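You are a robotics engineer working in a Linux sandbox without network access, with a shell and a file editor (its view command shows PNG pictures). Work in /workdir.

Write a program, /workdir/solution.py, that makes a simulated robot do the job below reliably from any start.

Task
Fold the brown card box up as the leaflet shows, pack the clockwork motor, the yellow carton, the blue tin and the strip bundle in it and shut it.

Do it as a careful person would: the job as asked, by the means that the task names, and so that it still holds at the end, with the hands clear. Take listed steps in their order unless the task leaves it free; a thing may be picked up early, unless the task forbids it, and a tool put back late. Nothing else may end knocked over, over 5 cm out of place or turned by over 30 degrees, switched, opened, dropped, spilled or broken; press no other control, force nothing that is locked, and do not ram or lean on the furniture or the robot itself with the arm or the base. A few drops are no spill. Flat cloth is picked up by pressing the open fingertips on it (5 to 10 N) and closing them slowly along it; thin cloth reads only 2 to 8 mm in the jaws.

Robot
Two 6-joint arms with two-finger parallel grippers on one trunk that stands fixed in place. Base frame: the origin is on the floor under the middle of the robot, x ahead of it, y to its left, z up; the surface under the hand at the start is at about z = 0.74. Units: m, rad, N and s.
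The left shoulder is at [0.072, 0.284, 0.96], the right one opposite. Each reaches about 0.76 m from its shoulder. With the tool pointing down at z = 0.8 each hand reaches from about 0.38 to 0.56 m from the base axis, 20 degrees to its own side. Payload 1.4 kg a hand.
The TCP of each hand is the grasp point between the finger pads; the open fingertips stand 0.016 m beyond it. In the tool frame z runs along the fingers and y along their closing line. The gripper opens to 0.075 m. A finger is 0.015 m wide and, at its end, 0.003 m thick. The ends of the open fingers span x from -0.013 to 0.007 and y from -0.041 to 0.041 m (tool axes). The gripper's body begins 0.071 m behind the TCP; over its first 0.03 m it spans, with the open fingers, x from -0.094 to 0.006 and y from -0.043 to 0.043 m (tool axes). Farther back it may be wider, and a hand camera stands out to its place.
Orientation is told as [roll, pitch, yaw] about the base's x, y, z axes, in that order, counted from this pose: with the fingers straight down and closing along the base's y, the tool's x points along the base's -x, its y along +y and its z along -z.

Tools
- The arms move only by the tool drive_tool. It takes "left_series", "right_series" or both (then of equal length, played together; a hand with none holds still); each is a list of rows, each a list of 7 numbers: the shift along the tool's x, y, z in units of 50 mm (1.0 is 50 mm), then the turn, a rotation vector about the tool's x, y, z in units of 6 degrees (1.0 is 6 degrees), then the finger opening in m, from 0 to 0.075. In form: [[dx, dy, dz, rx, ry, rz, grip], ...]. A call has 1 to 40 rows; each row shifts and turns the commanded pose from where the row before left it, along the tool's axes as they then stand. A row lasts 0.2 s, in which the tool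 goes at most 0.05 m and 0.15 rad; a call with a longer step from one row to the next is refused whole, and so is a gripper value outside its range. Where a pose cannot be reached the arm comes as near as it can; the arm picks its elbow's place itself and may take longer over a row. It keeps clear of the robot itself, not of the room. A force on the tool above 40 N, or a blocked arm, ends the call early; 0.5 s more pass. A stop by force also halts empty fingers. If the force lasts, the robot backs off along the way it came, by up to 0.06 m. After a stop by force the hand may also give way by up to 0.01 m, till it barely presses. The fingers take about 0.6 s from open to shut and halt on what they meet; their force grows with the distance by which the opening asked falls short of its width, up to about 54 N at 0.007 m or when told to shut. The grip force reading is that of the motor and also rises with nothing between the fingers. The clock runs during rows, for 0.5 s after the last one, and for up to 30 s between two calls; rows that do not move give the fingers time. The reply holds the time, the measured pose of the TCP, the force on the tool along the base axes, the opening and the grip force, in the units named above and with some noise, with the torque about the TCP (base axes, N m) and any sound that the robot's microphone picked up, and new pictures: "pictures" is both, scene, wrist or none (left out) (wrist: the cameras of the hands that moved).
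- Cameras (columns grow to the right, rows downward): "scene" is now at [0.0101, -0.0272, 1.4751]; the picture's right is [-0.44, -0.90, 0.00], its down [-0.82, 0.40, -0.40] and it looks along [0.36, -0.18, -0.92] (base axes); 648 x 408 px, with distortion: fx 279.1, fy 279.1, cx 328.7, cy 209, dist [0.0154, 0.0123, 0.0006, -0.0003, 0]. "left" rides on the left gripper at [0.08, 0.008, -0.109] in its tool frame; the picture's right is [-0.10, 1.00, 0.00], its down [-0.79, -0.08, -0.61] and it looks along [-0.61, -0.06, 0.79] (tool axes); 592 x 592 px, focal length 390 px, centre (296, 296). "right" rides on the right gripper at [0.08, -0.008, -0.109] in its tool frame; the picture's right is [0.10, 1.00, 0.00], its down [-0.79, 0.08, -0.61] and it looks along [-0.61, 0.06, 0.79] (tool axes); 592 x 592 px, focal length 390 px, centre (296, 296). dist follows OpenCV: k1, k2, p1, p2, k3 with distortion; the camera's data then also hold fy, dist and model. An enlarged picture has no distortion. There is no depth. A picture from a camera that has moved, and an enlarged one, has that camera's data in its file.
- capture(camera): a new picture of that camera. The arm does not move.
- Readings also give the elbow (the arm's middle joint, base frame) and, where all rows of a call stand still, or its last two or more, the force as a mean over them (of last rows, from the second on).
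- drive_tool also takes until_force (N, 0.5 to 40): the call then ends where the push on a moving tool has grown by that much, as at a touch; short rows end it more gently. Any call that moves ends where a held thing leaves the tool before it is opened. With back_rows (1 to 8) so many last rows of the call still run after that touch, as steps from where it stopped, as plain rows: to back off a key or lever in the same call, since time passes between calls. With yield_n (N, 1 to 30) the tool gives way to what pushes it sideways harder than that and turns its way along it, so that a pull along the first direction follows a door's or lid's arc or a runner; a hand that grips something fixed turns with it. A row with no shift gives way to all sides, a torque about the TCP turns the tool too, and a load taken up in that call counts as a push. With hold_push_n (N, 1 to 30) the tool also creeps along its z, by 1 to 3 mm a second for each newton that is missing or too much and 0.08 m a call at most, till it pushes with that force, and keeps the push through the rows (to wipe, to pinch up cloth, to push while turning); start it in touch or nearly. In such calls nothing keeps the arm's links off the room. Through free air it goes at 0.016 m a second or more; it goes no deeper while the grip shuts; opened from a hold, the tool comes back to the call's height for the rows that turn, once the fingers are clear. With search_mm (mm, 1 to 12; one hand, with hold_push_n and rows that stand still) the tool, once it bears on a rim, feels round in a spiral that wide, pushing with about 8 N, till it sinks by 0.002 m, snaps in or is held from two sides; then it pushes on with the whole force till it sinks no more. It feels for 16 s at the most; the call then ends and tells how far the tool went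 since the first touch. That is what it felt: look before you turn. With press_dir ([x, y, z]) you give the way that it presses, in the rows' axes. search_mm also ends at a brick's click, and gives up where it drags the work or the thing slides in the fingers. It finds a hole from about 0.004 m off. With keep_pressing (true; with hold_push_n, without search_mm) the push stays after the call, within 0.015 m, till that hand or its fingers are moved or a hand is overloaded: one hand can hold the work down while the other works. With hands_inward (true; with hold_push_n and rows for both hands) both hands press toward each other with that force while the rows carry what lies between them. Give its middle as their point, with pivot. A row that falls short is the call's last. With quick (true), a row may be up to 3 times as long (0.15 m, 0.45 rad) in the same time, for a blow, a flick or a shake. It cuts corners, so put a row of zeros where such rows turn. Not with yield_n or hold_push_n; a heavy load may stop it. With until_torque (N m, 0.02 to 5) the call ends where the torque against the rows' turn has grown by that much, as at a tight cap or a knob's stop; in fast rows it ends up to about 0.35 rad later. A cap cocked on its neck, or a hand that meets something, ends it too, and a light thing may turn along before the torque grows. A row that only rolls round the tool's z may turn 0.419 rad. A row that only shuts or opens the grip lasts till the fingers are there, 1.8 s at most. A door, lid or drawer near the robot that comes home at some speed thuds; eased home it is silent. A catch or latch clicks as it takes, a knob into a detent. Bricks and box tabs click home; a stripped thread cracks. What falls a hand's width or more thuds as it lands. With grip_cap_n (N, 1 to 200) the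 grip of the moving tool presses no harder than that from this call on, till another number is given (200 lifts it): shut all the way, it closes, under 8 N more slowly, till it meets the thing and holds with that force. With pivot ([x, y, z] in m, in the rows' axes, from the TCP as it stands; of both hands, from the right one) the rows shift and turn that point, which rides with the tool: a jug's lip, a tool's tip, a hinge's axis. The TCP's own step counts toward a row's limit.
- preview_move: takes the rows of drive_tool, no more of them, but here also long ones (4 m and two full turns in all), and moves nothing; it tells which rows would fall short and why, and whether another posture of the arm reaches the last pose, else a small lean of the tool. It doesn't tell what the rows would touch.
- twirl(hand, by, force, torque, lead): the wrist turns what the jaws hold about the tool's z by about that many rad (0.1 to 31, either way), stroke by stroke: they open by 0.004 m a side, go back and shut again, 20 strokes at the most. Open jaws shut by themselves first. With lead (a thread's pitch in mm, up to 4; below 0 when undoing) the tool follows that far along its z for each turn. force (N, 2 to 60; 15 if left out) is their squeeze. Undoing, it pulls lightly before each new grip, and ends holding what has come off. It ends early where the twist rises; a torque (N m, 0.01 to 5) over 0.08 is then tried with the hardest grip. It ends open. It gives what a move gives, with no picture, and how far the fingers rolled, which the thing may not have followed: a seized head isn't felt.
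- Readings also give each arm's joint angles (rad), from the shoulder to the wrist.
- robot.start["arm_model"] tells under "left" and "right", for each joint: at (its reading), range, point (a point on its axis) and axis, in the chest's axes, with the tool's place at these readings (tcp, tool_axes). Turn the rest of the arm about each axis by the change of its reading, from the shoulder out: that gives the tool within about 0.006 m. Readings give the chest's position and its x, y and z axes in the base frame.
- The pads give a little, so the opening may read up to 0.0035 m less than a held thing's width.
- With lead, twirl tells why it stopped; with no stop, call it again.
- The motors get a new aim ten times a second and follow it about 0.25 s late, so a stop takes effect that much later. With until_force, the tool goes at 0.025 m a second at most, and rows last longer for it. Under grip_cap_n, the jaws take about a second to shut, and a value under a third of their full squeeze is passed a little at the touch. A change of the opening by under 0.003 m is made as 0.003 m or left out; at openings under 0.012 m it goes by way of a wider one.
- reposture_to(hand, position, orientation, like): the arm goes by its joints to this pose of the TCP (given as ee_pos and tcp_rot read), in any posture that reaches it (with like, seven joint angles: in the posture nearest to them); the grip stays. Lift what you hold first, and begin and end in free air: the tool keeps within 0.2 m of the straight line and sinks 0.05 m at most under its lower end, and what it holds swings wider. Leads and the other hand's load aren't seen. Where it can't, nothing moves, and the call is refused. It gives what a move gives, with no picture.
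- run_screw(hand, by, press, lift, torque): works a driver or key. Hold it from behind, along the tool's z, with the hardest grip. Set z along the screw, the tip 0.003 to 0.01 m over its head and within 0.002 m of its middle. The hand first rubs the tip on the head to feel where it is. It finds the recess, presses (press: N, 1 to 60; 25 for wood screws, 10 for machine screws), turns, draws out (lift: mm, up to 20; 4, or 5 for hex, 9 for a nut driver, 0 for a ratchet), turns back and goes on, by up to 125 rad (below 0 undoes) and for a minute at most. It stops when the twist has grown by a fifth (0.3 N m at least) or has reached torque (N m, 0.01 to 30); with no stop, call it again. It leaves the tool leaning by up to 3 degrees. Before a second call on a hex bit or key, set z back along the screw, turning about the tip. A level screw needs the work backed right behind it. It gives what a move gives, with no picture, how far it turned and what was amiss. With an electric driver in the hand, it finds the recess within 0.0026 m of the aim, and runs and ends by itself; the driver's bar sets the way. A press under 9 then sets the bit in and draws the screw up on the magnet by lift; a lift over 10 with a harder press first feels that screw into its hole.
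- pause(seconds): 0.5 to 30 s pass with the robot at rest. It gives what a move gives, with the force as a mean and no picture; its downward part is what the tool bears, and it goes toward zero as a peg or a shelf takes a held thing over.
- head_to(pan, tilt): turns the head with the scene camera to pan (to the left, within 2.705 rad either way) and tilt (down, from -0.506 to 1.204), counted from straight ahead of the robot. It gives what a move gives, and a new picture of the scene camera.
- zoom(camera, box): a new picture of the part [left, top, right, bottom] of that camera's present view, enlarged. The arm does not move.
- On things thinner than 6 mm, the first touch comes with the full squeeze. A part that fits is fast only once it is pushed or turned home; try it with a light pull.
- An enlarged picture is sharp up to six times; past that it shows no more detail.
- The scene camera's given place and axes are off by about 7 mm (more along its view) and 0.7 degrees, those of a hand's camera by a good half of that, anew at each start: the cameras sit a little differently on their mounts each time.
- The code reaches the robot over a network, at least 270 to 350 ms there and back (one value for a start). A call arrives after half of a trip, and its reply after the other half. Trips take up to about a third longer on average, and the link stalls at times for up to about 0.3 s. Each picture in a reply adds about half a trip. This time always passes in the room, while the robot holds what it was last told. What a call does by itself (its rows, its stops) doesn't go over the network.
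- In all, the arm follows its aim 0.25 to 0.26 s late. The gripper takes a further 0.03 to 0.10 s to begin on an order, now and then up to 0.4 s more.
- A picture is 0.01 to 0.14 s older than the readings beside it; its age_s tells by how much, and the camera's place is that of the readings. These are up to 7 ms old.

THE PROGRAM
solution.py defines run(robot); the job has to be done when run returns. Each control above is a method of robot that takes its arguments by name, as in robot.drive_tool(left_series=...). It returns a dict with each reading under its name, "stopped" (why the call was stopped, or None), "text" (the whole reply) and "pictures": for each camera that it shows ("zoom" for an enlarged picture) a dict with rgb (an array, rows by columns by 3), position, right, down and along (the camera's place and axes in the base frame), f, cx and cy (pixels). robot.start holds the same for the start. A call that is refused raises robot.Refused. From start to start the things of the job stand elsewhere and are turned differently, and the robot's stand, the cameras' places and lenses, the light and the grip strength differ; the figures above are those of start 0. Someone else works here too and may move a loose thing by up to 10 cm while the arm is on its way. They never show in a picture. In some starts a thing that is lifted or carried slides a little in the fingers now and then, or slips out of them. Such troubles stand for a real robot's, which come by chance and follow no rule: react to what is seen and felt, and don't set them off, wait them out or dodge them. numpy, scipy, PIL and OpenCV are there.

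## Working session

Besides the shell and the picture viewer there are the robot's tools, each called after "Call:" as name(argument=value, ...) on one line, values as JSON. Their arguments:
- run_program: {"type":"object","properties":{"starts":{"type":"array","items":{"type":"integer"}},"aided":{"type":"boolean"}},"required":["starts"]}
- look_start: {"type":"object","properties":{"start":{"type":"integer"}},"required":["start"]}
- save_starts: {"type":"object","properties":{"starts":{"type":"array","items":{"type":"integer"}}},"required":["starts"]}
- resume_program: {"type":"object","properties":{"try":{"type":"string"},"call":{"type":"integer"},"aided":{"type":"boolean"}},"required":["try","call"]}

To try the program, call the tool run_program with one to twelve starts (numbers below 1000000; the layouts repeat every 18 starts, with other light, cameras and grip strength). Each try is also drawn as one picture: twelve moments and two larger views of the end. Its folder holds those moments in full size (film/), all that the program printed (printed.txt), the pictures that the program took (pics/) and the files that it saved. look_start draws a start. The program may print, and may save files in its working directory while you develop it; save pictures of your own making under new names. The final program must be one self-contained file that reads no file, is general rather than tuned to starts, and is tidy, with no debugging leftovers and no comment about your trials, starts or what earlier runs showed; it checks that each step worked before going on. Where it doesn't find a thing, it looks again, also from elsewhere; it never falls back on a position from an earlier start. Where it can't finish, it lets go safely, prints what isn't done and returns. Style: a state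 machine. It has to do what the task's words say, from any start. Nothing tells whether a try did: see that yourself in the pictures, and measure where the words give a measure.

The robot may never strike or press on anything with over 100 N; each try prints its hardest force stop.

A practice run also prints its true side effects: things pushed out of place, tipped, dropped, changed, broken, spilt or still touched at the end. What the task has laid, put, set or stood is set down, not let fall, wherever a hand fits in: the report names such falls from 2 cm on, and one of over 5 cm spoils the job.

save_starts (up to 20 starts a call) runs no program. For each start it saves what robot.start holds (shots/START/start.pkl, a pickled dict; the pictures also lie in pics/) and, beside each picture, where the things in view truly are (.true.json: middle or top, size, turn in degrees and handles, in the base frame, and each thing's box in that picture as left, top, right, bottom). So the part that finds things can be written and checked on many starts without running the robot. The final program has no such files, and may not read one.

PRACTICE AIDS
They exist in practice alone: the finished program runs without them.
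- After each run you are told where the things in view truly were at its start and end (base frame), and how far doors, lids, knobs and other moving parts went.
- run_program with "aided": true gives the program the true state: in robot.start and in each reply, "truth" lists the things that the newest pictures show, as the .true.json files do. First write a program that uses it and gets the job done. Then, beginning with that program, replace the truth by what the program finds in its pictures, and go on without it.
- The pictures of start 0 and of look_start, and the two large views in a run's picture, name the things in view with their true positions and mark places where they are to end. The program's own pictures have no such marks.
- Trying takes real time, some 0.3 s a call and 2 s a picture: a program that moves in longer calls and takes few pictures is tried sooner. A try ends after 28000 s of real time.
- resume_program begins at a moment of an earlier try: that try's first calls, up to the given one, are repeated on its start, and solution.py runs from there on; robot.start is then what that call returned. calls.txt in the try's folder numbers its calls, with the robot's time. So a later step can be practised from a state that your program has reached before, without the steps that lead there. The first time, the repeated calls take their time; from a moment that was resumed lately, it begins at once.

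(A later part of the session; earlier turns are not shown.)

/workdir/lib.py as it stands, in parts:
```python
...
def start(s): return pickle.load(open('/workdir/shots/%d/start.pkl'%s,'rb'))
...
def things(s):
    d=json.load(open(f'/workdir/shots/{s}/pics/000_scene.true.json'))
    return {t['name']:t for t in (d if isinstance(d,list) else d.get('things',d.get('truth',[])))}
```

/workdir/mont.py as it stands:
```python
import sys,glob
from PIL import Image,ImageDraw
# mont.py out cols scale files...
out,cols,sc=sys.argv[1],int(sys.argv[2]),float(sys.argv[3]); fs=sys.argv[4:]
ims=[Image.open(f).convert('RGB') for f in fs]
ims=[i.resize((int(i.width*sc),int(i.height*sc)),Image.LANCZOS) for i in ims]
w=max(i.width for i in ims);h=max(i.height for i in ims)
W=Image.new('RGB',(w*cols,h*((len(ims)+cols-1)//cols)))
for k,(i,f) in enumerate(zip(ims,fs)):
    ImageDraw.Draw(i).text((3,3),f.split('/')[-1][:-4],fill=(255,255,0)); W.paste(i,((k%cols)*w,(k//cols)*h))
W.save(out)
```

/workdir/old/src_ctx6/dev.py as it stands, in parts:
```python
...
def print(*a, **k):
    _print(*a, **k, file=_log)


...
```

```bash
cd /workdir && cat src/e_start.py src/e_fold.py src/e_back.py
```

```text
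def tool(yaw=0.0, about_x=0.0, about_y=0.0):
    return turn(Y, about_y) @ turn(X, about_x) @ turn(Z, yaw) @ DOWN


def parked(rig, hand):
    return Goal([0.29, min(rig.wall - 0.14, 0.4) if hand == 'left' else -0.46, 0.94], tool(), OPEN)


def reachable(rig, hand, goal, room=0.15):
    """Whether the arm takes this pose with room to spare and clear of the robot's own plate and the wall."""
    q, left = ik(hand, goal.p, goal.R)
    parts = capsules(hand, q, goal.grip)[3:]
    ends, radii = np.vstack([parts[:, :3], parts[:, 3:6]]), np.tile(parts[:, 6], 2)
    return left > room and ((ends[:, 0] - radii > 0.185) | (ends[:, 2] - radii > 0.97)).all() and (ends[:, 1] + radii < rig.wall - 0.02).all()


def looking_at(rig, hand, target, yaw, lean, pitch, distance, off_axis=20.0):
    """A pose near the one given from which the hand's camera has target this far off the fingers' direction."""
    s, angle = SIDE[hand], np.radians(off_axis)
    changes = [(a, b, c) for a in range(-40, 41, 20) for b in range(-10, 21, 10) for c in range(-30, 31, 10)]
    for a, b, c in sorted(changes, key=lambda change: np.linalg.norm(np.multiply(change, (0.5, 1, 1)))):
        R = tool(-s * (yaw + a), -s * (lean + b), pitch + c)
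        goal = Goal(target - R @ ([0.08, 0, -0.125] + distance * np.array([-np.sin(angle), 0, np.cos(angle)])), R, OPEN)
        if reachable(rig, hand, goal) and goal.p[2] > TABLE + 0.06:
            return goal
    return None


SURVEY = ((90, 70, 0, -10, 0.23, 32), (110, 90, 30, 0, 0.3, 20), (100, 45, 20, -20, 0.33, 20), (90, 0, 25, -10, 0.3, 20), (120, 10, -5, -20, 0.28, 20))


def survey(rig):
    box = find_blank(rig.scene)
    rig.edge, rig.wall = table_extent(rig.scene, box)
    rig.move({hand: [rig.arms[hand].goal.but(shift=(0, 0, 0.01)), parked(rig, hand)] for hand in HANDS})
    box = find_blank(rig.aim_head(-0.1, 1.1))
    if box is None:
        raise Failed('the blank is not in view')
    view = rig.close_view(blank_outline(box)[0])
    box = calibrate(rig, box, [shot(rig, None, view, box)])
    shots = [shot(rig, None, view, box)]
    for hand in HANDS:
        s, arm = SIDE[hand], rig.arms[hand]
        mounts = []
        for along, *pose in SURVEY:
            goal = looking_at(rig, hand, box.at(0, 70 - s * along, 0), *pose)
            if goal is not None:
                rig.move({hand: [goal]}, pictures='wrist')
                view = rig.hand_view(hand)
                mounts.append(arm.measure_mount(view))
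                shots.append(shot(rig, hand, view, box))
        log(hand, [None if m is None else (m * 1000).round(1) for m in mounts], [x is not None for x in shots])
        arm.mount[:3] = np.median([m for m in mounts if m is not None], 0)
        rig.move({hand: [parked(rig, hand)]})
    return calibrate(rig, box, [x for x in shots if x is not None])


def press(box, hand, x, y, force, yaw=90, lean=30, pitch=0):
    """Shut fingertips pressing on the flat card."""
    s = SIDE[hand]
    return Goal(box.at(x, y, CARD + 2), box.tool(-s * yaw, s * lean, pitch), 0.0, (0, 0, -force))


def above(goal, height, **changes):
    return goal.but(shift=(0, 0, height), force=(0, 0, 0), **changes)


def slide_blank(rig, box, target, push=7.0):
    """Draws the blank over the table with a fingertip of each hand."""
    spots = {'left': (0, -70), 'right': (0, 190)}
    start = {hand: press(box, hand, *spots[hand], push, 70, 25) for hand in HANDS}
    rig.move({hand: [above(start[hand], 0.09), above(start[hand], 0.02)] for hand in HANDS})
    tracks = {hand: [start[hand]] for hand in HANDS}
    for t in np.linspace(0, 1, 5):
        now = Box(*(box.pose + t * (target.pose - box.pose)))
        for hand in HANDS:
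            way = target.at(*spots[hand], 0) - box.at(*spots[hand], 0)
            goal = press(now, hand, *spots[hand], push, 70, 25)
            tracks[hand].append(goal.but(force=goal.force + 0.45 * push * way / (np.linalg.norm(way) + 0.005)))
    rig.move(tracks, pace=0.012, rest=1)
    show(rig, target)
    rig.move({hand: [above(tracks[hand][-1], 0.003), above(tracks[hand][-1], 0.06)] for hand in HANDS}, pace=0.02)


def now(rig):
    T = truth(rig); rig.pose = T.pose
    return T.folded({})


def push_far_side(rig, B):
    th0 = B.angles['far']
    def push(a, y, lean, t, yaw, f=None, gap=0):
        c, s = cs(a); w = cs(t + 7); f = min(5.5, (a - th0) * 0.2) if f is None else f
        if a < 95 + t: x, z = -91.5 - 55.3 * c - 1.5 * s - 14 * w[1] - 3, 1.5 + 55.3 * s - 1.5 * c - 14 * w[0]
        else: x, z = -91.5 - 42 * c - 4.5 * s, 1.5 + 42 * s - 1.5 * c
        d = np.array([cs(min(90 - a, 20))[0], 0, cs(min(90 - a, 20))[1]])
        return finger(B, 'left', (x - gap, y, max(z, 3)), lean, t, yaw, force=f * d / (d @ [s, 0, c]))
    k = choose(lambda *k: room(rig, 'left', [push(th0, *k, gap=12), push(138, *k)]), (-25, -40), (30, 20, 40), (5, 10, 15, 20, 25), (90, 105))
    hold = holder(rig, 'right', B, (-15, 0, 15), (30, 45, 60), (-3, 0, -18), [push(a, *k) for a in (50, 90, 138)], [B, B.folded({'far': 135})])
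    rig.move({'right': [above(hold, 0.08), above(hold, 0.01), hold.but(force=(0, 0, -18))], 'left': [above(push(th0, *k, gap=12), 0.05), push(th0, *k, gap=12), None]}); show(rig, B)
    rig.move({'left': [push(a, *k) for a in (th0, 30, 40, 50, 60, 75, 90, 105, 120, 138)], 'right': [hold]}, pace=0.015); show(rig, B)
    crease_side(rig, B, 'far', k, hold)
    B = now(rig)
    push = lambda a, y, *k, **o: against(B.folded({'near': a}), 'near', (134, y), attitude(B, 'left', *k), **o)
    other = links(rig, 'right', [hold])
    k = choose(lambda *k: room(rig, 'left', [push(60, *k, gap=10), push(150, *k, force=15)], other), (-25, -40), (30, 20, 40), (15, 25, 5), (90, 105))
    rig.move({'left': [above(push(60, *k, gap=10), 0.07), push(60, *k, gap=10)], 'right': [hold.but(force=(0, 0, -16))]})
    rig.move({'left': [push(a, *k, force=(a - 60) / 20) for a in (70, 90, 110, 130)]}, pace=0.015); show(rig, B)
    crease_side(rig, B, 'near', k, hold)


def crease_side(rig, B, name, k, hold):
    s = 1 if name == 'near' else -1
    push = lambda a, **o: against(B.folded({name: a}), name, (s * 134, k[0]), attitude(B, 'left', *k[1:]), **o)
    rig.move({'left': [push(135, force=4), push(142, force=10), push(152, force=15)]}, pace=0.012, rest=20); show(rig, B)
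    rig.move({'left': [push(135, force=3), push(110), push(80, gap=10), above(push(80, gap=10), 0.05)], 'right': [hold.but(force=(0, 0, -16))]}, pace=0.025); show(rig, B)


def fold_ears(rig, B, end=152):
    for side, s in (('near', 1), ('far', -1)):
        name = side + ' front ear'; e0 = B.angles[name]
        def push(a, lean, pitch, yaw, f=None, gap=0):
            return against(B.folded({name: a}), name, (s * 102, -127), attitude(B, 'left', lean, pitch, yaw), np.clip((a - e0) * 0.08, 0, 1.5) if f is None else f, gap)
        other = links(rig, 'right', [rig.arms['right'].goal])
        def merit(*k):
            height = max(abs(first_touch(B.folded({name: a}), name, (s * 102, -127), attitude(B, 'left', *k))[0]) for a in (e0, 30, 60)) - 90
            return min(room(rig, 'left', [push(e0, *k, gap=14), push(90, *k), push(end, *k)], other), (42 - height) / 1000)
        k = choose(merit, (45, 35, 55), (10, 20, 0), (90, 120, 60, 30, 0))
        rig.move({'left': [above(push(e0, *k, gap=14), 0.08), push(e0, *k, gap=14)]})
        rig.move({'left': [push(a, *k) for a in np.linspace(e0, 40, 4)]}, pace=0.015); show(rig, B, ['left'])
        rig.move({'left': [push(a, *k) for a in np.linspace(60, end, 6)]}, pace=0.015, rest=20); show(rig, B, ['left'])
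        rig.move({'left': [push(120, *k, 0.5), push(95, *k, 0), push(78, *k, 0, 6), above(push(78, *k, 0, 6), 0.08)]}, pace=0.025); show(rig, B, ['left'])


def front_goal(B, y, z, lean=8, g=0.04, F=(0, 0, 0), side=-Y, pitch=15, x=0):
    return pad(B, x, y, z, turn(B.R @ X, lean) @ B.tool(0, 0, pitch), g, side, F)


def start_front(rig, B):
    P = lambda *k, **o: front_goal(B, *k, pitch=0, **o)
    rig.move({'left': [P(-207, 90), P(-207, 10)]})
    rig.touch_down({'left': P(-207, 0)})
    rig.move({'left': [P(-207, -2), P(-191, -2.5), P(-195, -2.5, F=(0, 6, -1))]}, pace=0.006)
    def lift(a, t, N, f=None):
        c, s = cs(a); f = min(2.5, a * 0.15 + 0.3) if f is None else f
        return P(-81.5 - 115 * c, 115 * s, t, F=N * np.array([0, c, -s]) + f * np.array([0, s, c]))
    rig.move({'left': [lift(a, 8 - a / 5, min(9, 7 + a / 8)) for a in (4, 9, 15, 22, 32)]}, pace=0.01, rest=2); show(rig, B, ['left'])
    rig.move({'left': [lift(20, 4, 4, f=0), lift(10, 4, 1, f=0), P(-210, 20)]}, pace=0.025); show(rig, B, ['left'])


def raise_front(rig, B):
    P = lambda *k: front_goal(B, *k)
    def chain(fw, wt, g=0.0, F=0, depth=28):
        p = B.local(B.folded({'front': fw, 'top': wt, 'inner': 0}).on('inner', (0, -197 + depth, 1.5))); c, s = cs(fw)
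        return P(p[1], p[2], 90 - fw - wt, g, (0, F * s, F * c))
    g = 0.05
    rig.move({'left': [P(-215, 20, 45, g), P(-210, 1, 45, g)]})
    rig.move({'left': [P(-192, 1, 45, g), P(-180, 6, 48, g), P(-168, 16, 48, g), chain(0, 45, g), chain(0, 45)]}, pace=0.01, rest=2); show(rig, B, ['left'])
    rig.move({'left': [chain(*k) for k in ((15, 40, 0, 4), (35, 35, 0, 4), (60, 30, 0, 3), (80, 25, 0, 2), (87, 25, 0, 2))]}, pace=0.015); show(rig, B, ['left'])
    rig.move({'left': [chain(70, 25), chain(55, 25, 0.04), chain(55, 25, 0.04, depth=-25)]}, pace=0.015); show(rig, B)


def hold_near_side(rig, B):
    def H(x, z, g, F=(0, 0, 0), t=0): return finger(B, 'right', (x, 20, z), 35, t, 90, g, F)
    rig.move({'right': [above(rig.arms['right'].goal, 0.005), above(rig.arms['right'].goal, 0.08), H(108, 85, 0.05), H(100, 15, 0.05)]})
    rig.move({'right': [H(96, 10, 0.03), H(93, 3, 0.012, (0, 0, -6)), H(91.5, 3, 0, (0, 0, -6), -2), H(91.5, 3, 0, (0, -2, -15), -2)]}, pace=0.015, rest=1); show(rig, B)


def roll_front(rig, B):
    P = lambda y, z, lean, g, F=(0, 0, 0): front_goal(B, y, z, lean, g, F, Y)
    rig.move({'left': [P(-100, 140, 20, .06), P(-165, 130, 25, .06), P(-155, 80, 25, .06)]})
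    for k in ((-120, 90, 20, .06, (0, 1, 0)), (-85, 95, 15, .06, (0, 2, 0)), (-58, 86, 10, .06, (0, 2, -1)), (-44, 70, 5, .06, (0, 0, -3)), (-42, 56, 5, .06, (0, -1, -4)), (-43, 42, 0, .06, (0, -2, -5)), (-48, 30, 0, .055, (0, -3, -5))):
        rig.move({'left': [P(*k)]}, pace=0.012, rest=1); show(rig, B, ['left'])
    snap(rig, B); now(rig); save(rig, 'over')
    for g in (0.04, 0.02, 0.0):
        rig.move({'left': [P(-78 + g * 500, 24, 0, g, (0, 0, -3))]}, pace=0.012, rest=2); show(rig, B, ['left'])
    rig.move({'left': [P(-63, 26, 0, 0.03), P(-63, 100, 0, 0.03), P(-160, 130, 20, 0.03)]}, pace=0.02); show(rig, B)




def true_sides(rig, B):
    other = links(rig, 'right', [rig.arms['right'].goal])
    for name, s in (('far', -1), ('near', 1)):
        push = lambda a, y, *k, **o: against(B.folded({name: a}), name, (s * 134, y), attitude(B, 'left', *k), **o)
        a0 = B.angles[name]
        k = choose(lambda *k: room(rig, 'left', [push(a0, *k, gap=12), push(95, *k, force=4)], other), (-25, -40), (30, 20, 40), (15, 25, 5), (90, 105))
        rig.move({'left': [above(push(a0, *k, gap=12), 0.06), push(a0, *k, gap=12)]})
        rig.move({'left': [push(a0, *k), push(97, *k, force=3)]}, pace=0.012, rest=3); show(rig, B, ['left'])
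        rig.move({'left': [push(85, *k, gap=10), above(push(85, *k, gap=10), 0.06)]}, pace=0.025); show(rig, B, ['left'])


def clamp(box, name, spot, facing=1, slant=0.0, twist=0.0, grip=0.0, force=(0, 0, 0), end=1):
    """A goal for the jaws on both faces of a panel, reaching in from the lid's end of the blank (end -1: the other)."""
    R = box.frame(name)[0] @ turn(Z, slant) @ np.column_stack([facing * X, facing * end * Z, -end * Y]) @ turn(Z, twist)
    return Goal(box.on(name, (*spot, CARD / 2)) + 0.003 * R[:, 0], R, grip, force)


def back_ears(rig, B, end=152):
    hand = 'right'; other = links(rig, 'left', [rig.arms['left'].goal])
    for side, s in (('near', 1), ('far', -1)):
        name = side + ' back ear'; e0 = B.angles[name]
        def nudge(x, y, lean, z=CARD, F=(0, 0, -3.5)):
            return finger(B, hand, (s * x, y, z), lean, -s * 11, 90, 0.045, F, -s * X)
        lean, = choose(lambda l: room(rig, hand, [nudge(82, 122, l), nudge(82, 122, l, 90), nudge(8, 108, l)], other), (40, 30, 48))
        rig.move({hand: [nudge(82, 122, lean, 90, (0, 0, 0)), nudge(82, 122, lean, 12, (0, 0, 0))]})
        rig.move({hand: [nudge(82, 122, lean), nudge(60, 122, lean, F=(-s * 2.5, 0, -3.5)), nudge(40, 122, lean, F=(-s * 3.5, 0, -3.5))]}, pace=0.012); show(rig, B, [hand])
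        rig.move({hand: [nudge(8, 110, lean, 8, (-s * 2, 0, 0))]}, pace=0.012, rest=4); show(rig, B, [hand])
        rig.move({hand: [nudge(45, 124, lean, 12, (0, 0, 0)), nudge(45, 124, lean, 85, (0, 0, 0))]}); show(rig, B, [hand])
        e0 = 5
        def push(a, lean, pitch, yaw, f=None, gap=0):
            return against(B.folded({name: a}), name, (s * 106, 125), attitude(B, hand, lean, pitch, yaw), np.clip((a - e0) * 0.08, 0, 1.5) if f is None else f, gap)
        k = choose(lambda *k: room(rig, hand, [push(e0, *k, gap=14), above(push(78, *k), 0.08), push(90, *k), push(end, *k)], other), (45, 35, 55), (10, 20, 0), (90, 120, 60, 30, 0))
        P = lambda a, *m, **o: push(a, *k, *m, **o)
        rig.move({hand: [above(P(e0, gap=14), 0.08), P(e0, gap=14)]})
        rig.move({hand: [P(a) for a in [*np.linspace(e0, 40, 3), *np.linspace(60, end, 6)]]}, pace=0.015, rest=20); show(rig, B, [hand])
        rig.move({hand: [P(120, 0.5), P(95, 0), P(78, 0, 6), above(P(78, 0, 6), 0.08)]}, pace=0.025); show(rig, B, [hand])


def back_goal(B, y, z, lean=8, g=0.04, F=(0, 0, 0), pitch=0):
    return pad(B, 0, y, z, turn(B.R @ X, -lean) @ B.tool(0, 0, pitch), g, Y, F)


def start_back(rig, B):
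    P = lambda *k, **o: back_goal(B, *k, **o)
    rig.move({'right': [P(250, 110), P(346, 90), P(346, 10)]})
    rig.touch_down({'right': P(346, 0)})
    rig.move({'right': [P(346, -2), P(330, -2.5), P(334, -2.5, F=(0, -4, -1))]}, pace=0.006); show(rig, B, ['right'])
    def lift(a, t, N, f=None):
        c, s = cs(a); f = min(1.5, a * 0.1 + 0.3) if f is None else f
        return P(81.5 + 252 * c, 252 * s, t, F=N * np.array([0, -c, -s]) + f * np.array([0, -s, c]))
    for aa in ((4, 9, 15), (22, 30), (38,)):
        rig.move({'right': [lift(a, 8, min(7, 5 + a / 10)) for a in aa]}, pace=0.015, rest=2); show(rig, B, ['right'])
    rig.move({'right': [lift(25, 8, 3, f=0), lift(15, 8, 1, f=0), P(355, 60)]}, pace=0.025); show(rig, B, ['right'])


def raise_back(rig, B):
    def chain(bw, lid, fl=0, g=0.0, F=0, depth=28):
        c, s = cs(bw + lid)
        return clamp(B.folded({'back': bw, 'lid': lid, 'flap': fl}), 'flap', (0, 336 - depth), slant=-15, grip=g, force=B.R @ [0, F * c, F * s])
    g = 0.05; P = lambda *k: back_goal(B, *k, pitch=15)
    rig.move({'right': [P(355, 20, 45, g), P(350, 1, 45, g)]})
    rig.move({'right': [P(332, 1, 45, g), P(320, 8, 48, g), P(308, 25, 50, g), P(290, 70, 52, g), chain(25, 12, 0, g), chain(25, 12)]}, pace=0.015, rest=2); show(rig, B, ['right'])
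    rig.move({'right': [chain(*k) for k in ((40, 8, 0, 0, 2), (55, 4, 0, 0, 3), (70, 0, 0, 0, 3), (88, -4, -12, 0, 2))]}, pace=0.02, rest=15); show(rig, B, ['right'])
    rig.move({'right': [chain(*k) for k in ((65, 20), (45, 45), (25, 65))]}, pace=0.02, rest=15); show(rig, B, ['right'])
    rig.move({'right': [chain(32, 45), chain(32, 32, 0, 0.05), chain(32, 32, 0, 0.05, depth=-25)]}, pace=0.025); show(rig, B)


def wing_path(B, side, a, a0, depth, slant, lid, grip=0.0, out=27, twist=0):
    s = 1 if side == 'near' else -1
    return clamp(B.folded({side + ' wing': a, 'back': lid - B.angles['lid']}), side + ' wing', (s * (87 + out), 272 - depth), -s, -s * slant, twist, grip)


def front_grasp(B, z=22, grip=0.0, force=(0, 0, 0)):
    R = B.tool(0, 0, 15)
    return Goal(B.at(10, -78.2, z) + 0.003 * R[:, 0], R, grip, B.R @ np.array(force, float))


def grasp_front(rig, B):
    rig.move({'left': [front_grasp(B, 90, 0.05), front_grasp(B, 22, 0.05)]})
    rig.move({'left': [front_grasp(B, 22, 0.014), front_grasp(B), front_grasp(B, force=(0, 0, -16))]}, rest=2)
    old = rig.arms['right'].goal
    rig.move({'right': [above(old, 0.005), above(old, 0.08), finger(B, 'right', (0, 110, 110), 30, 10, 90)]}); show(rig, B)


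def place_tray(rig, B, pose=(0.435, 0.04, 160)):
    way = [Box(*(B.pose + t * (np.array(pose) - B.pose))) for t in np.linspace(0, 1, 5)]
    rig.want = pose
    rig.move({'left': [front_grasp(b) for b in way] + [front_grasp(way[-1], force=(0, 0, -16))]}, pace=0.02, spin=0.05, rest=1); show(rig, way[-1])


def fold_wings(rig, B, end=150):
    other = links(rig, 'left', [rig.arms['left'].goal])
    for side in ('near', 'far'):
        snapb(rig, B); B = now(rig); show(rig, B)
        l0 = B.angles['back'] + B.angles['lid']
        def path(slant, m, l1):
            W = lambda a, depth=19, grip=0.0, lid=None: wing_path(B, side, a, 0, depth, slant, l0 + (l1 - l0) * a / end if lid is None else lid, grip)
            entry = [Goal(W(0, d).p, W(m, d).R, 0.06) for d in (-20, 19)]
            return entry, [W(m)] + [W(a) for a in np.linspace(m, end, 7)[1:]], [W(120), W(95), W(92, 19, 0.04, l0), W(92, -25, 0.04, l0)]
        k = choose(lambda *k: (lambda a, b, c: room(rig, 'right', a + b[::3] + c[-1:], other))(*path(*k)), (8, 20, 35), (0, 15, 30), (55, 70, 40))
        entry, fold, leave = path(*k)
        rig.move({'right': entry[:1]}); rig.move({'right': entry[1:]}, pace=0.02); show(rig, B, ['right'])
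        snapb(rig, B)
        rig.move({'right': fold[:1]}, rest=2); show(rig, B, ['right'])
        rig.move({'right': fold[1:4]}, pace=0.02); show(rig, B, ['right'])
        rig.move({'right': fold[4:]}, pace=0.02, rest=20); show(rig, B, ['right'])
        rig.move({'right': leave}, pace=0.02); show(rig, B, ['right'])


def fold_flap(rig, B):
    b0, l0, f0 = (B.angles[k] for k in ('back', 'lid', 'flap'))
    def chain(bw, lid, fl, g=0.0, depth=18):
        return clamp(B.folded({'back': bw, 'lid': lid, 'flap': fl}), 'flap', (20, 336 - depth), slant=-15, grip=g)
    def push(fl, lean, g, f):
        F = B.folded({'back': 0, 'lid': 0, 'flap': fl}); n = F.frame('flap')[0][:, 2]
        p = B.local(F.on('flap', (20, 319, 0)))
        return finger(B, 'right', p, lean, 15, 0, g, n @ B.R * f, Y)
    rig.move({'right': [chain(b0, l0, f0, 0.06, -25)]})
    rig.move({'right': [chain(b0, l0, f0, 0.06), chain(b0, l0, f0)]}, pace=0.02, rest=2); show(rig, B, ['right'])
    rig.move({'right': [chain(*k) for k in ((20, 20, 30), (14, 12, 65), (8, 5, 100), (2, 0, 140))]}, pace=0.02, rest=2); show(rig, B, ['right']); snapb(rig, B)
    for k in ((140, -35, 0.016, 4), (150, -20, 0.024, 5), (172, -10, 0.03, 5)):
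        rig.move({'right': [push(*k)]}, pace=0.015); show(rig, B, ['right'])
    rig.move({'right': [push(178, -10, 0.03, 7)]}, pace=0.015, rest=20); show(rig, B, ['right'])
    rig.move({'right': [push(150, -10, 0.035, 2), push(120, -10, 0.045, 0), above(push(110, -10, 0.05, 0), 0.15)]}, pace=0.02); show(rig, B, ['right'])
```

```bash
cd /workdir && cat old/s1.py; echo ------; cat old/s7.py; echo ------; sed -n '/^def main/,/^def run/p' runs/035_start5/solution.py; echo -----; cat dry.py lib.py last.sh t1.py
```

```text
def main(robot):
    rig, more = load(robot, STATE)
    B = Box(*rig.pose); snap(rig, B)
    hold = GG(B, -120, 0, 3, B.tool(-90, 25, 10), 0, (0, 0, -15))
    g = 0.04; y = 20
    R = lambda t, l=28: B.tool(90, -l, t)
    rig.move({'left': [above(hold, 0.08), above(hold, 0.01)], 'right': [pad(B, 156, y, 80, R(8), g, X), pad(B, 156, y, 10, R(8), g, X)]})
    rig.touch_down({'left': hold, 'right': pad(B, 156, y, 0, R(8), g, X)})
    rig.move({'right': [pad(B, 156, y, -2, R(8), g, X), pad(B, 141, y, -2.5, R(8), g, X), pad(B, 145, y, -2.5, R(8), g, X, (-6, 0, -1))], 'left': [hold, hold, hold.but(force=B.R @ [2, 0, -15])]}, pace=0.006); show(rig, B)
    def lift(a, t, d, N, l=28, f=None, g=g):
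        c, s = cs(a); f = min(1.5, a * 0.07 + 0.3) if f is None else f
        p = B.local(B.at(-91.5 + 238 * c, y, 238 * s) + d / 1000 * R(t, 0)[:, 2])
        return pad(B, *p, R(t, l), g, X, N * np.array([-c, 0, -s]) + f * np.array([-s, 0, c]))
    for aa in ((4, 9), (15, 22), (30, 38), (45,), (52,)):
        rig.move({'right': [lift(a, 8, 0, min(11, 7 + a / 6)) for a in aa]}, pace=0.02); show(rig, B)
    rig.move({'right': [lift(a, 8, 0, 4, f=0) for a in (40, 30, 20)]}, pace=0.025); show(rig, B)
    rig.move({'right': [pad(B, 150, y, 60, R(10), g, X), pad(B, 160, y, 30, R(12), 0.06, X)], 'left': [hold]}, pace=0.02); show(rig, B)
    snap(rig, B, ['right']); save(rig, 'set')
    g = 0.06
    rig.move({'right': [pad(B, 156, y, -1, R(12), g, X), pad(B, 141, y, -1, R(12), g, X), pad(B, 143, y, -1, R(12), g, X, (-4, 0, 0))]}, pace=0.01); show(rig, B)
    for k in ((8, 25, 5, 4, 28), (15, 45, 10, 4, 25), (22, 50, 28, 1, 25), (32, 52, 30, 0, 25), (42, 48, 32, 0, 25), (55, 35, 32, 0, 25)):
        rig.move({'right': [lift(*k, g=g)]}, pace=0.02); show(rig, B)
    rig.move({'right': [lift(55, 35, 32, 0, 25, g=0)]}, rest=2); show(rig, B)
    snap(rig, B, ['right']); save(rig, 'up')
------
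def top_press(B, y=-77, z=59, force=10, lean=38):
    return finger(B, 'left', (0, y, z), lean, 12, 0, 0.0, (0, 0, -force))
def hold_top(rig, B):
    rig.move({'left': [front_grasp(B), front_grasp(B, 22, 0.03), front_grasp(B, 80, 0.03), top_press(B, z=75, force=0), top_press(B, z=62, force=0), top_press(B)]}, pace=0.025, rest=1); show(rig, B)
def lid_push(B, bw, lid, s, lean, f=0.0, x=0):
    F = B.folded({'back': bw, 'lid': lid})
    return against(F, 'lid', (x, 136.7 + s), attitude(B, 'right', lean, 12, 0), f)
def astride(B, lid, y=28, lean=38, g=0.072, f=1.5, back=0):
    c, s = cs(90 - lid)
    return finger(B, 'right', (0, y, 59 + (81.5 - y) * s / c), lean, 12, 0, g, (0, -f * s - back, -f * c), -Y)
def close_lid(rig, B):
    for k in ((90, 48, 85, 32, 2.5), (90, 62, 95, 25, 3)):
        rig.move({'right': [lid_push(B, *k)]}, pace=0.015, rest=1); peek(rig, B, 0, 0, 70, 110); show(rig, B)
    save(rig, 'ajar')
    L = lambda y, z, f=0, lean=45: finger(B, 'left', (0, y, z), lean, 12, 0, 0.0, (0, f, 0))
    rig.move({'left': [top_press(B, force=0), L(-105, 68), L(-108, 104), L(-90, 103)]}, pace=0.02); show(rig, B)
    rig.move({'left': [L(-76, 95, 0.5), L(-66, 88, 1.5)]}, pace=0.01, rest=1); peek(rig, B, 0, -20, 70, 100); show(rig, B)
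    for lid, k in ((71, (-67, 76, 1.5)), (79, (-72, 68, 1.5))):
        rig.move({'left': [L(*k)], 'right': [lid_push(B, 90, lid, 95, 22, 3.5)]}, pace=0.01, rest=1); peek(rig, B, 0, -20, 70, 100); show(rig, B)
    end = lid_push(B, 90, 90, 95, 22, 6)
    rig.move({'left': [L(-90, 80), L(-170, 130, 0, 20)], 'right': [lid_push(B, 90, 81, 95, 22, 3.5), end]}, pace=0.015, rest=20); peek(rig, B, 0, 0, 50, 110); show(rig, B)
    rig.move({'right': [above(end, 0), above(end, 0.1), finger(B, 'right', (0, 300, 200), 20, 12, 0)]}); peek(rig, B, 0, 0, 50, 110); show(rig, B, ['right'])
    rig.reply = rig.robot.pause(seconds=20); peek(rig, B, 0, 0, 50, 110); show(rig, B, ['right'])
def main(robot):
    rig, more = load(robot, STATE); snapb(rig, Box(*rig.pose))
    for step in (close_lid,):
        step(rig, Box(*rig.pose)); now(rig); save(rig, step.__name__)
------
def main(robot):
    rig, more = load(robot, STATE)
    B = Box(*rig.pose); snap(rig, B); y = 20
    def grasp(a, b, g=0.0, r=23, f=(0, 0, 0), l=25):
        c, s = cs(a); c2, s2 = cs(a + b)
        return GG(B, -91.5 + 183 * c + r * c2, y, 1.5 + 183 * s + r * s2, B.tool(90, -l, 90 - a - b), g, f)
    L = rig.arms['left'].goal
    rig.move({'left': [above(L, 0.005), above(L, 0.05).but(p=B.at(-120, -60, 70)), parked(rig, 'left').but(grip=0.0)], 'right': [grasp(50, 6), grasp(42, 15), None]}); show(rig, B)
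    for a, b in ((25, 45), (8, 75), (0, 100), (0, 120), (0, 129)):
        rig.move({'right': [grasp(a, b, f=(0, 0, -2))]}, pace=0.025); show(rig, B, ['right'])
    snap(rig, B)
    rig.move({'right': [grasp(0, 110), grasp(0, 80), grasp(0, 80, 0.03), grasp(0, 80, 0.03, 80)]}, pace=0.025); show(rig, B, ['right'])
    save(rig, 'near')
    B = truth(rig).folded({}); th0 = B.angles['far']
    hold = GG(B, -15, 45, 3, B.tool(90, -30, 0), 0, (0, 0, -18))
    y = -20; t = 10
    def push(a, f=5.0, gap=0):
        c, s = cs(a); R = B.tool(-90, 25, t); w = cs(t + 7)
        if a < 95 + t: x, z = -91.5 - 55.3 * c - 1.5 * s - 14 * w[1] - 3, 1.5 + 55.3 * s - 1.5 * c - 14 * w[0]
        else: x, z = -91.5 - 42 * c - 4.5 * s, 1.5 + 42 * s - 1.5 * c
        d = np.array([cs(min(90 - a, 20))[0], 0, cs(min(90 - a, 20))[1]])
        return GG(B, x - gap, y, max(z, 3), R, 0, f * d / (d @ [s, 0, c]))
    rig.move({'right': [above(hold, 0.08), above(hold, 0.01), hold], 'left': [above(push(th0, 0, 12), 0.08), push(th0, 0, 12), None]}); show(rig, B)
    H = hold.but(force=B.R @ [-3, 0, -18])
    for aa in ((th0, 30, 40), (50, 60), (75, 90), (105, 120), (138,)):
        rig.move({'left': [push(a, min(5.5, (a - th0) * 0.2)) for a in aa], 'right': [H]}, pace=0.015); show(rig, B)
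    rig.move({'left': [push(110, 2), push(80, 0), push(70, 0, 10), above(push(70, 0, 10), 0.05)], 'right': [hold]}, pace=0.025); show(rig, B)
    snap(rig, B); rig.pose = truth(rig).pose; save(rig, 'sides')

def run(robot):
-----
"""kinematic dry run of a resumed solution.py"""
import os,sys; os.chdir('/tmp'); G={}
exec(open('/workdir/solution.py').read(),G); import numpy as np
class Robot:

    start={'truth':[]}
    class Refused(Exception): pass
    def __getattr__(s,n):
        def f(**k):
            r={'stopped':None,'text':'','t':0,'pictures':{}}
            for h,a in RIG[0].arms.items():
                p,R=G['fk'](h,G['ik'](h,np.maximum(a.goal.p,[-9,-9,0.742])+a.bias,a.goal.R)[0]-a.offset+a.sag)[:2]
                r[h+'_ee_pos']=p-0.016*R[:,2]; r[h+'_tcp_rot']=G['Rot'].from_matrix(R@G['DOWN']).as_euler('xyz'); r[h+'_opening']=a.goal.grip; r[h+'_grasp_force']=0; r[h+'_ft_force']=-a.goal.force
            return r
        return f
RIG=[]; load=G['load']
def ld(r,t):
    rig,m=load(r,t); RIG.append(rig); rig.reply={'t':0,'text':''}; return rig,m
G['load']=ld; G['snap']=G['snapb']=G['peek']=lambda *a,**k:None
tr=G['truth']; G['truth']=lambda rig: G['Box'](*getattr(rig,'want',rig.pose),getattr(rig,'last',{})|eval(os.environ.get('ANG','{}'))) if sys._getframe(1).f_code.co_name!='show' else None
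G['run'](Robot())
L=open('log.txt').read().split('\n')
for i,l in enumerate(L):
    if '!!' in l or 'Error' in l or 'choose' in l: print(l[:600],'->',next((x[:40] for x in L[i+1:] if '!!' not in x),''))
print('dry done',len(L))
import pickle, json, glob, os, zlib, base64, time
for f in ('a_kin','b_box','c_see','c2_fit'): exec(open('/workdir/src/%s.py'%f).read())
np.set_printoptions(precision=3,suppress=True,linewidth=200)
def start(s): return pickle.load(open('/workdir/shots/%d/start.pkl'%s,'rb'))
def pic(path):
    d=json.load(open(path.replace('.png','.json'))); d['rgb']=cv2.imread(path)[...,::-1]; return d
def write(name,img): cv2.imwrite('/workdir/pics/'+name,np.clip(img,0,255).astype(np.uint8)[...,::-1])
def state(run,name): return pickle.loads(zlib.decompress(base64.b64decode(open(glob.glob('/workdir/runs/%s*/state_%s.txt'%(run,name))[0]).read())))
def overlay(view,box):
    im=np.ascontiguousarray(np.clip(view.rgb*1.4,0,255).astype(np.uint8))
    for n,p in PANELS.items():
        px=view.project(box.on(n,np.c_[np.array(p[3],float),np.full(len(p[3]),1.5)]))
        cv2.polylines(im,[np.round((px-.5)*16).astype(np.int32)],True,(255,0,255),1,cv2.LINE_AA,4)
    return im
def things(s):
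    d=json.load(open(f'/workdir/shots/{s}/pics/000_scene.true.json'))
    return {t['name']:t for t in (d if isinstance(d,list) else d.get('things',d.get('truth',[])))}
#!/bin/bash
# last.sh cols scale pattern
cd /workdir; R=$(ls -d runs/* | sort -V | tail -1); sed -E "s/ (FS|NS|FFE|NFE|FW|WT|IW)(89|90|91)//g" $R/log.txt | cut -c1-230 | tail -${4:-200}; [ -n "$1" ] && python3 mont.py pics/a.png $1 $2 $(ls $R/pics/*.png | grep -v /000_ | grep -E "$3")
exec(open('lib.py').read())
S={k:87 for k in('near','far')}; E={'near front ear':85,'far front ear':85}; BE={'near back ear':-20,'far back ear':-15}
T={k:90 for k in('near','far','near front ear','far front ear','front','top','inner','near back ear','far back ear')}
cases=[('048','fold_ears','112',S|E|BE,[{'near':(68,96),'near front ear':(-30,120)},{'far':(68,96),'far front ear':(-30,120)}]),
('048','raise_front','133',S|E|BE|{'front':50,'top':15},[{'front':(0,90),'top':(0,60)},{'near back ear':(-40,20)},{'far back ear':(-40,20)}]),
('058','away','229',T|{'back':15,'lid':15,'near wing':80,'far wing':80},[{'back':(0,70),'lid':(0,60)},{'near wing':(0,110)},{'far wing':(0,110)},{'flap':(-20,110)},{'near back ear':(-40,120)},{'far back ear':(-40,120)}]),
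('058','away','244',T|{'back':25,'lid':25,'near wing':80,'far wing':80,'flap':70},[{'back':(0,70),'lid':(0,60)},{'near wing':(0,110)},{'far wing':(0,110)},{'flap':(-20,110)}])]
ims=[]
for run,st,n,ang,rg in cases:
    _,d,_,_,_=state(run,st); v=View(pic(glob.glob(f'runs/{run}*/pics/{n}_zoom.png')[0]),d['gain']['scene']).moved(d['scene_change'])
    t=time.time(); s=Sight(v,np.ones(v.rgb.shape[:2],bool)); b=s.fit(Box(*(d['pose']+(0.006,-0.005,2)),ang),rg)
    print(run,n,'%.1fs'%(time.time()-t),(b.pose-d['pose'])*[1000,1000,1],{k:round(float(b.angles[k])) for g in rg for k in g},round(s.misfit(b),3),v.size,round(s.scale,2))
    ims.append(cv2.resize(overlay(v,b),(648,408)))
write('a.png',np.vstack([np.hstack(ims[:2]),np.hstack(ims[2:])]))
```

```bash
cd /workdir && python3 mont.py pics/a.png 3 1 $(for s in 0 1 5 6 13 16; do echo shots/$s/pics/000_scene.png; done) && python3 -c "
exec(open('lib.py').read())
for s in range(18):
    T=things(s); st=start(s)
    print(s, np.round(st['head pan, tilt'],2) if 'head pan, tilt' in st else [k for k in st if 'head' in k], ' | '.join('%s %.2f %.2f %d'%(k.split()[-1][:4],*(t.get('centre') or t.get('top'))[:2],t.get('yaw',0)) for k,t in T.items() if not k.startswith('brown card box ')))
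print([ (k,t) for k,t in things(5).items() if not k.startswith('brown card box ')])
print([k for k in start(5)])
"
```

```text
0 [-0.45  1.16] box 0.30 -0.15 -154 | moto 0.27 -0.54 14 | cart 0.51 0.09 65 | tin 0.27 0.19 128 | bund 0.39 -0.53 58
1 [0.12 1.03] box 0.48 0.07 -151 | moto 0.62 -0.38 -99 | cart 0.38 0.46 79 | tin 0.40 0.38 35 | bund 0.50 -0.33 -72
2 [-0.3   0.98] box 0.45 -0.07 -172 | moto 0.66 -0.47 61 | cart 0.69 0.10 -100 | tin 0.52 0.27 71 | bund 0.49 -0.56 -41
3 [-0.22  1.03] box 0.47 -0.09 155 | moto 0.52 -0.59 120 | cart 0.69 0.22 146 | tin 0.38 0.23 -150 | bund 0.41 -0.44 -151
4 [-0.09  1.04] box 0.48 0.09 160 | moto 0.40 -0.29 142 | cart 0.39 0.34 94 | tin 0.53 0.38 -179 | bund 0.59 -0.31 -15
5 [-0.05  1.04] box 0.41 -0.02 -170 | cart 0.29 0.32 83 | tin 0.36 0.24 101 | bund 0.42 -0.43 124
6 [-0.39  1.08] box 0.35 -0.14 -149 | moto 0.49 -0.61 144 | cart 0.31 0.21 127 | tin 0.43 0.24 32 | bund 0.26 -0.48 65
7 [-0.09  0.98] box 0.47 -0.01 -167 | moto 0.61 -0.43 19 | cart 0.67 0.32 -143 | tin 0.46 0.29 -83 | bund 0.52 -0.51 36
8 [-0.27  1.11] box 0.35 -0.04 -172 | moto 0.42 -0.53 76 | cart 0.35 0.24 -16 | tin 0.44 0.32 154 | bund 0.29 -0.48 47
9 [-0.3   1.11] box 0.41 -0.03 142 | moto 0.54 -0.40 -101 | cart 0.36 0.22 70 | tin 0.27 0.18 165 | bund 0.32 -0.54 106
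10 [-0.3   1.05] box 0.38 -0.04 150 | moto 0.60 -0.45 62 | cart 0.56 0.20 27 | tin 0.40 0.22 126 | bund 0.48 -0.51 -113
11 [-0.11  1.01] box 0.43 -0.06 167 | moto 0.60 -0.54 133 | cart 0.35 0.22 -5 | bund 0.47 -0.43 170
12 [-0.17  1.03] box 0.42 -0.05 -169 | moto 0.65 -0.41 -14 | cart 0.35 0.29 140 | tin 0.57 0.22 120 | bund 0.58 -0.53 -20
13 [-0.12  1.18] box 0.29 0.02 -167 | moto 0.27 -0.44 -30 | cart 0.43 0.26 -171 | tin 0.31 0.33 4
14 [-0.27  0.95] box 0.50 -0.09 151 | moto 0.66 -0.45 59 | cart 0.64 0.14 89 | tin 0.49 0.21 -102 | bund 0.48 -0.52 1
15 [0.14 1.1 ] box 0.45 0.12 174 | moto 0.45 -0.30 84 | cart 0.29 0.39 88 | tin 0.41 0.49 62 | bund 0.30 -0.24 -63
16 [0.03 1.  ] box 0.27 -0.00 -161 | moto 0.31 -0.47 -18 | cart 0.51 0.23 -34 | tin 0.28 0.29 38 | bund 0.20 -0.37 -123
17 [-0.4   1.11] box 0.35 -0.11 -173 | moto 0.42 -0.52 -170 | cart 0.27 0.19 138 | tin 0.46 0.23 -73 | bund 0.24 -0.50 33
[('brown card box', {'name': 'brown card box', 'centre': [0.406, -0.016, 0.741], 'size': [0.183, 0.163, 0.003], 'yaw': -170.0, 'tilt': 0, 'foot_top_z': [0.74, 0.743], 'box': [296, 192, 360, 257]}), ('yellow carton', {'name': 'yellow carton', 'centre': [0.293, 0.322, 0.751], 'size': [0.062, 0.042, 0.022], 'yaw': 83.0, 'tilt': 0, 'foot_top_z': [0.74, 0.762], 'box': [188, 255, 218, 274]}), ('blue tin', {'name': 'blue tin', 'centre': [0.36, 0.245, 0.751], 'size': [0.047, 0.047, 0.022], 'yaw': 101.0, 'tilt': 0, 'foot_top_z': [0.74, 0.762], 'box': [225, 231, 244, 248]}), ('strip bundle', {'name': 'strip bundle', 'centre': [0.418, -0.434, 0.748], 'size': [0.089, 0.013, 0.017], 'yaw': 124.0, 'tilt': 0, 'foot_top_z': [0.74, 0.757], 'box': [451, 200, 474, 220]})]
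['stopped', 'text', 't', 'left_ee_pos', 'left_tcp_rot', 'left_ft_force', 'left_wrist_torque', 'left_opening', 'left_grasp_force', 'left_joint angles', 'left_elbow', 'right_ee_pos', 'right_tcp_rot', 'right_ft_force', 'right_wrist_torque', 'right_opening', 'right_grasp_force', 'right_joint angles', 'right_elbow', 'chest position', 'chest axes', 'head pan, tilt', 'pictures', 'arm_model']
```

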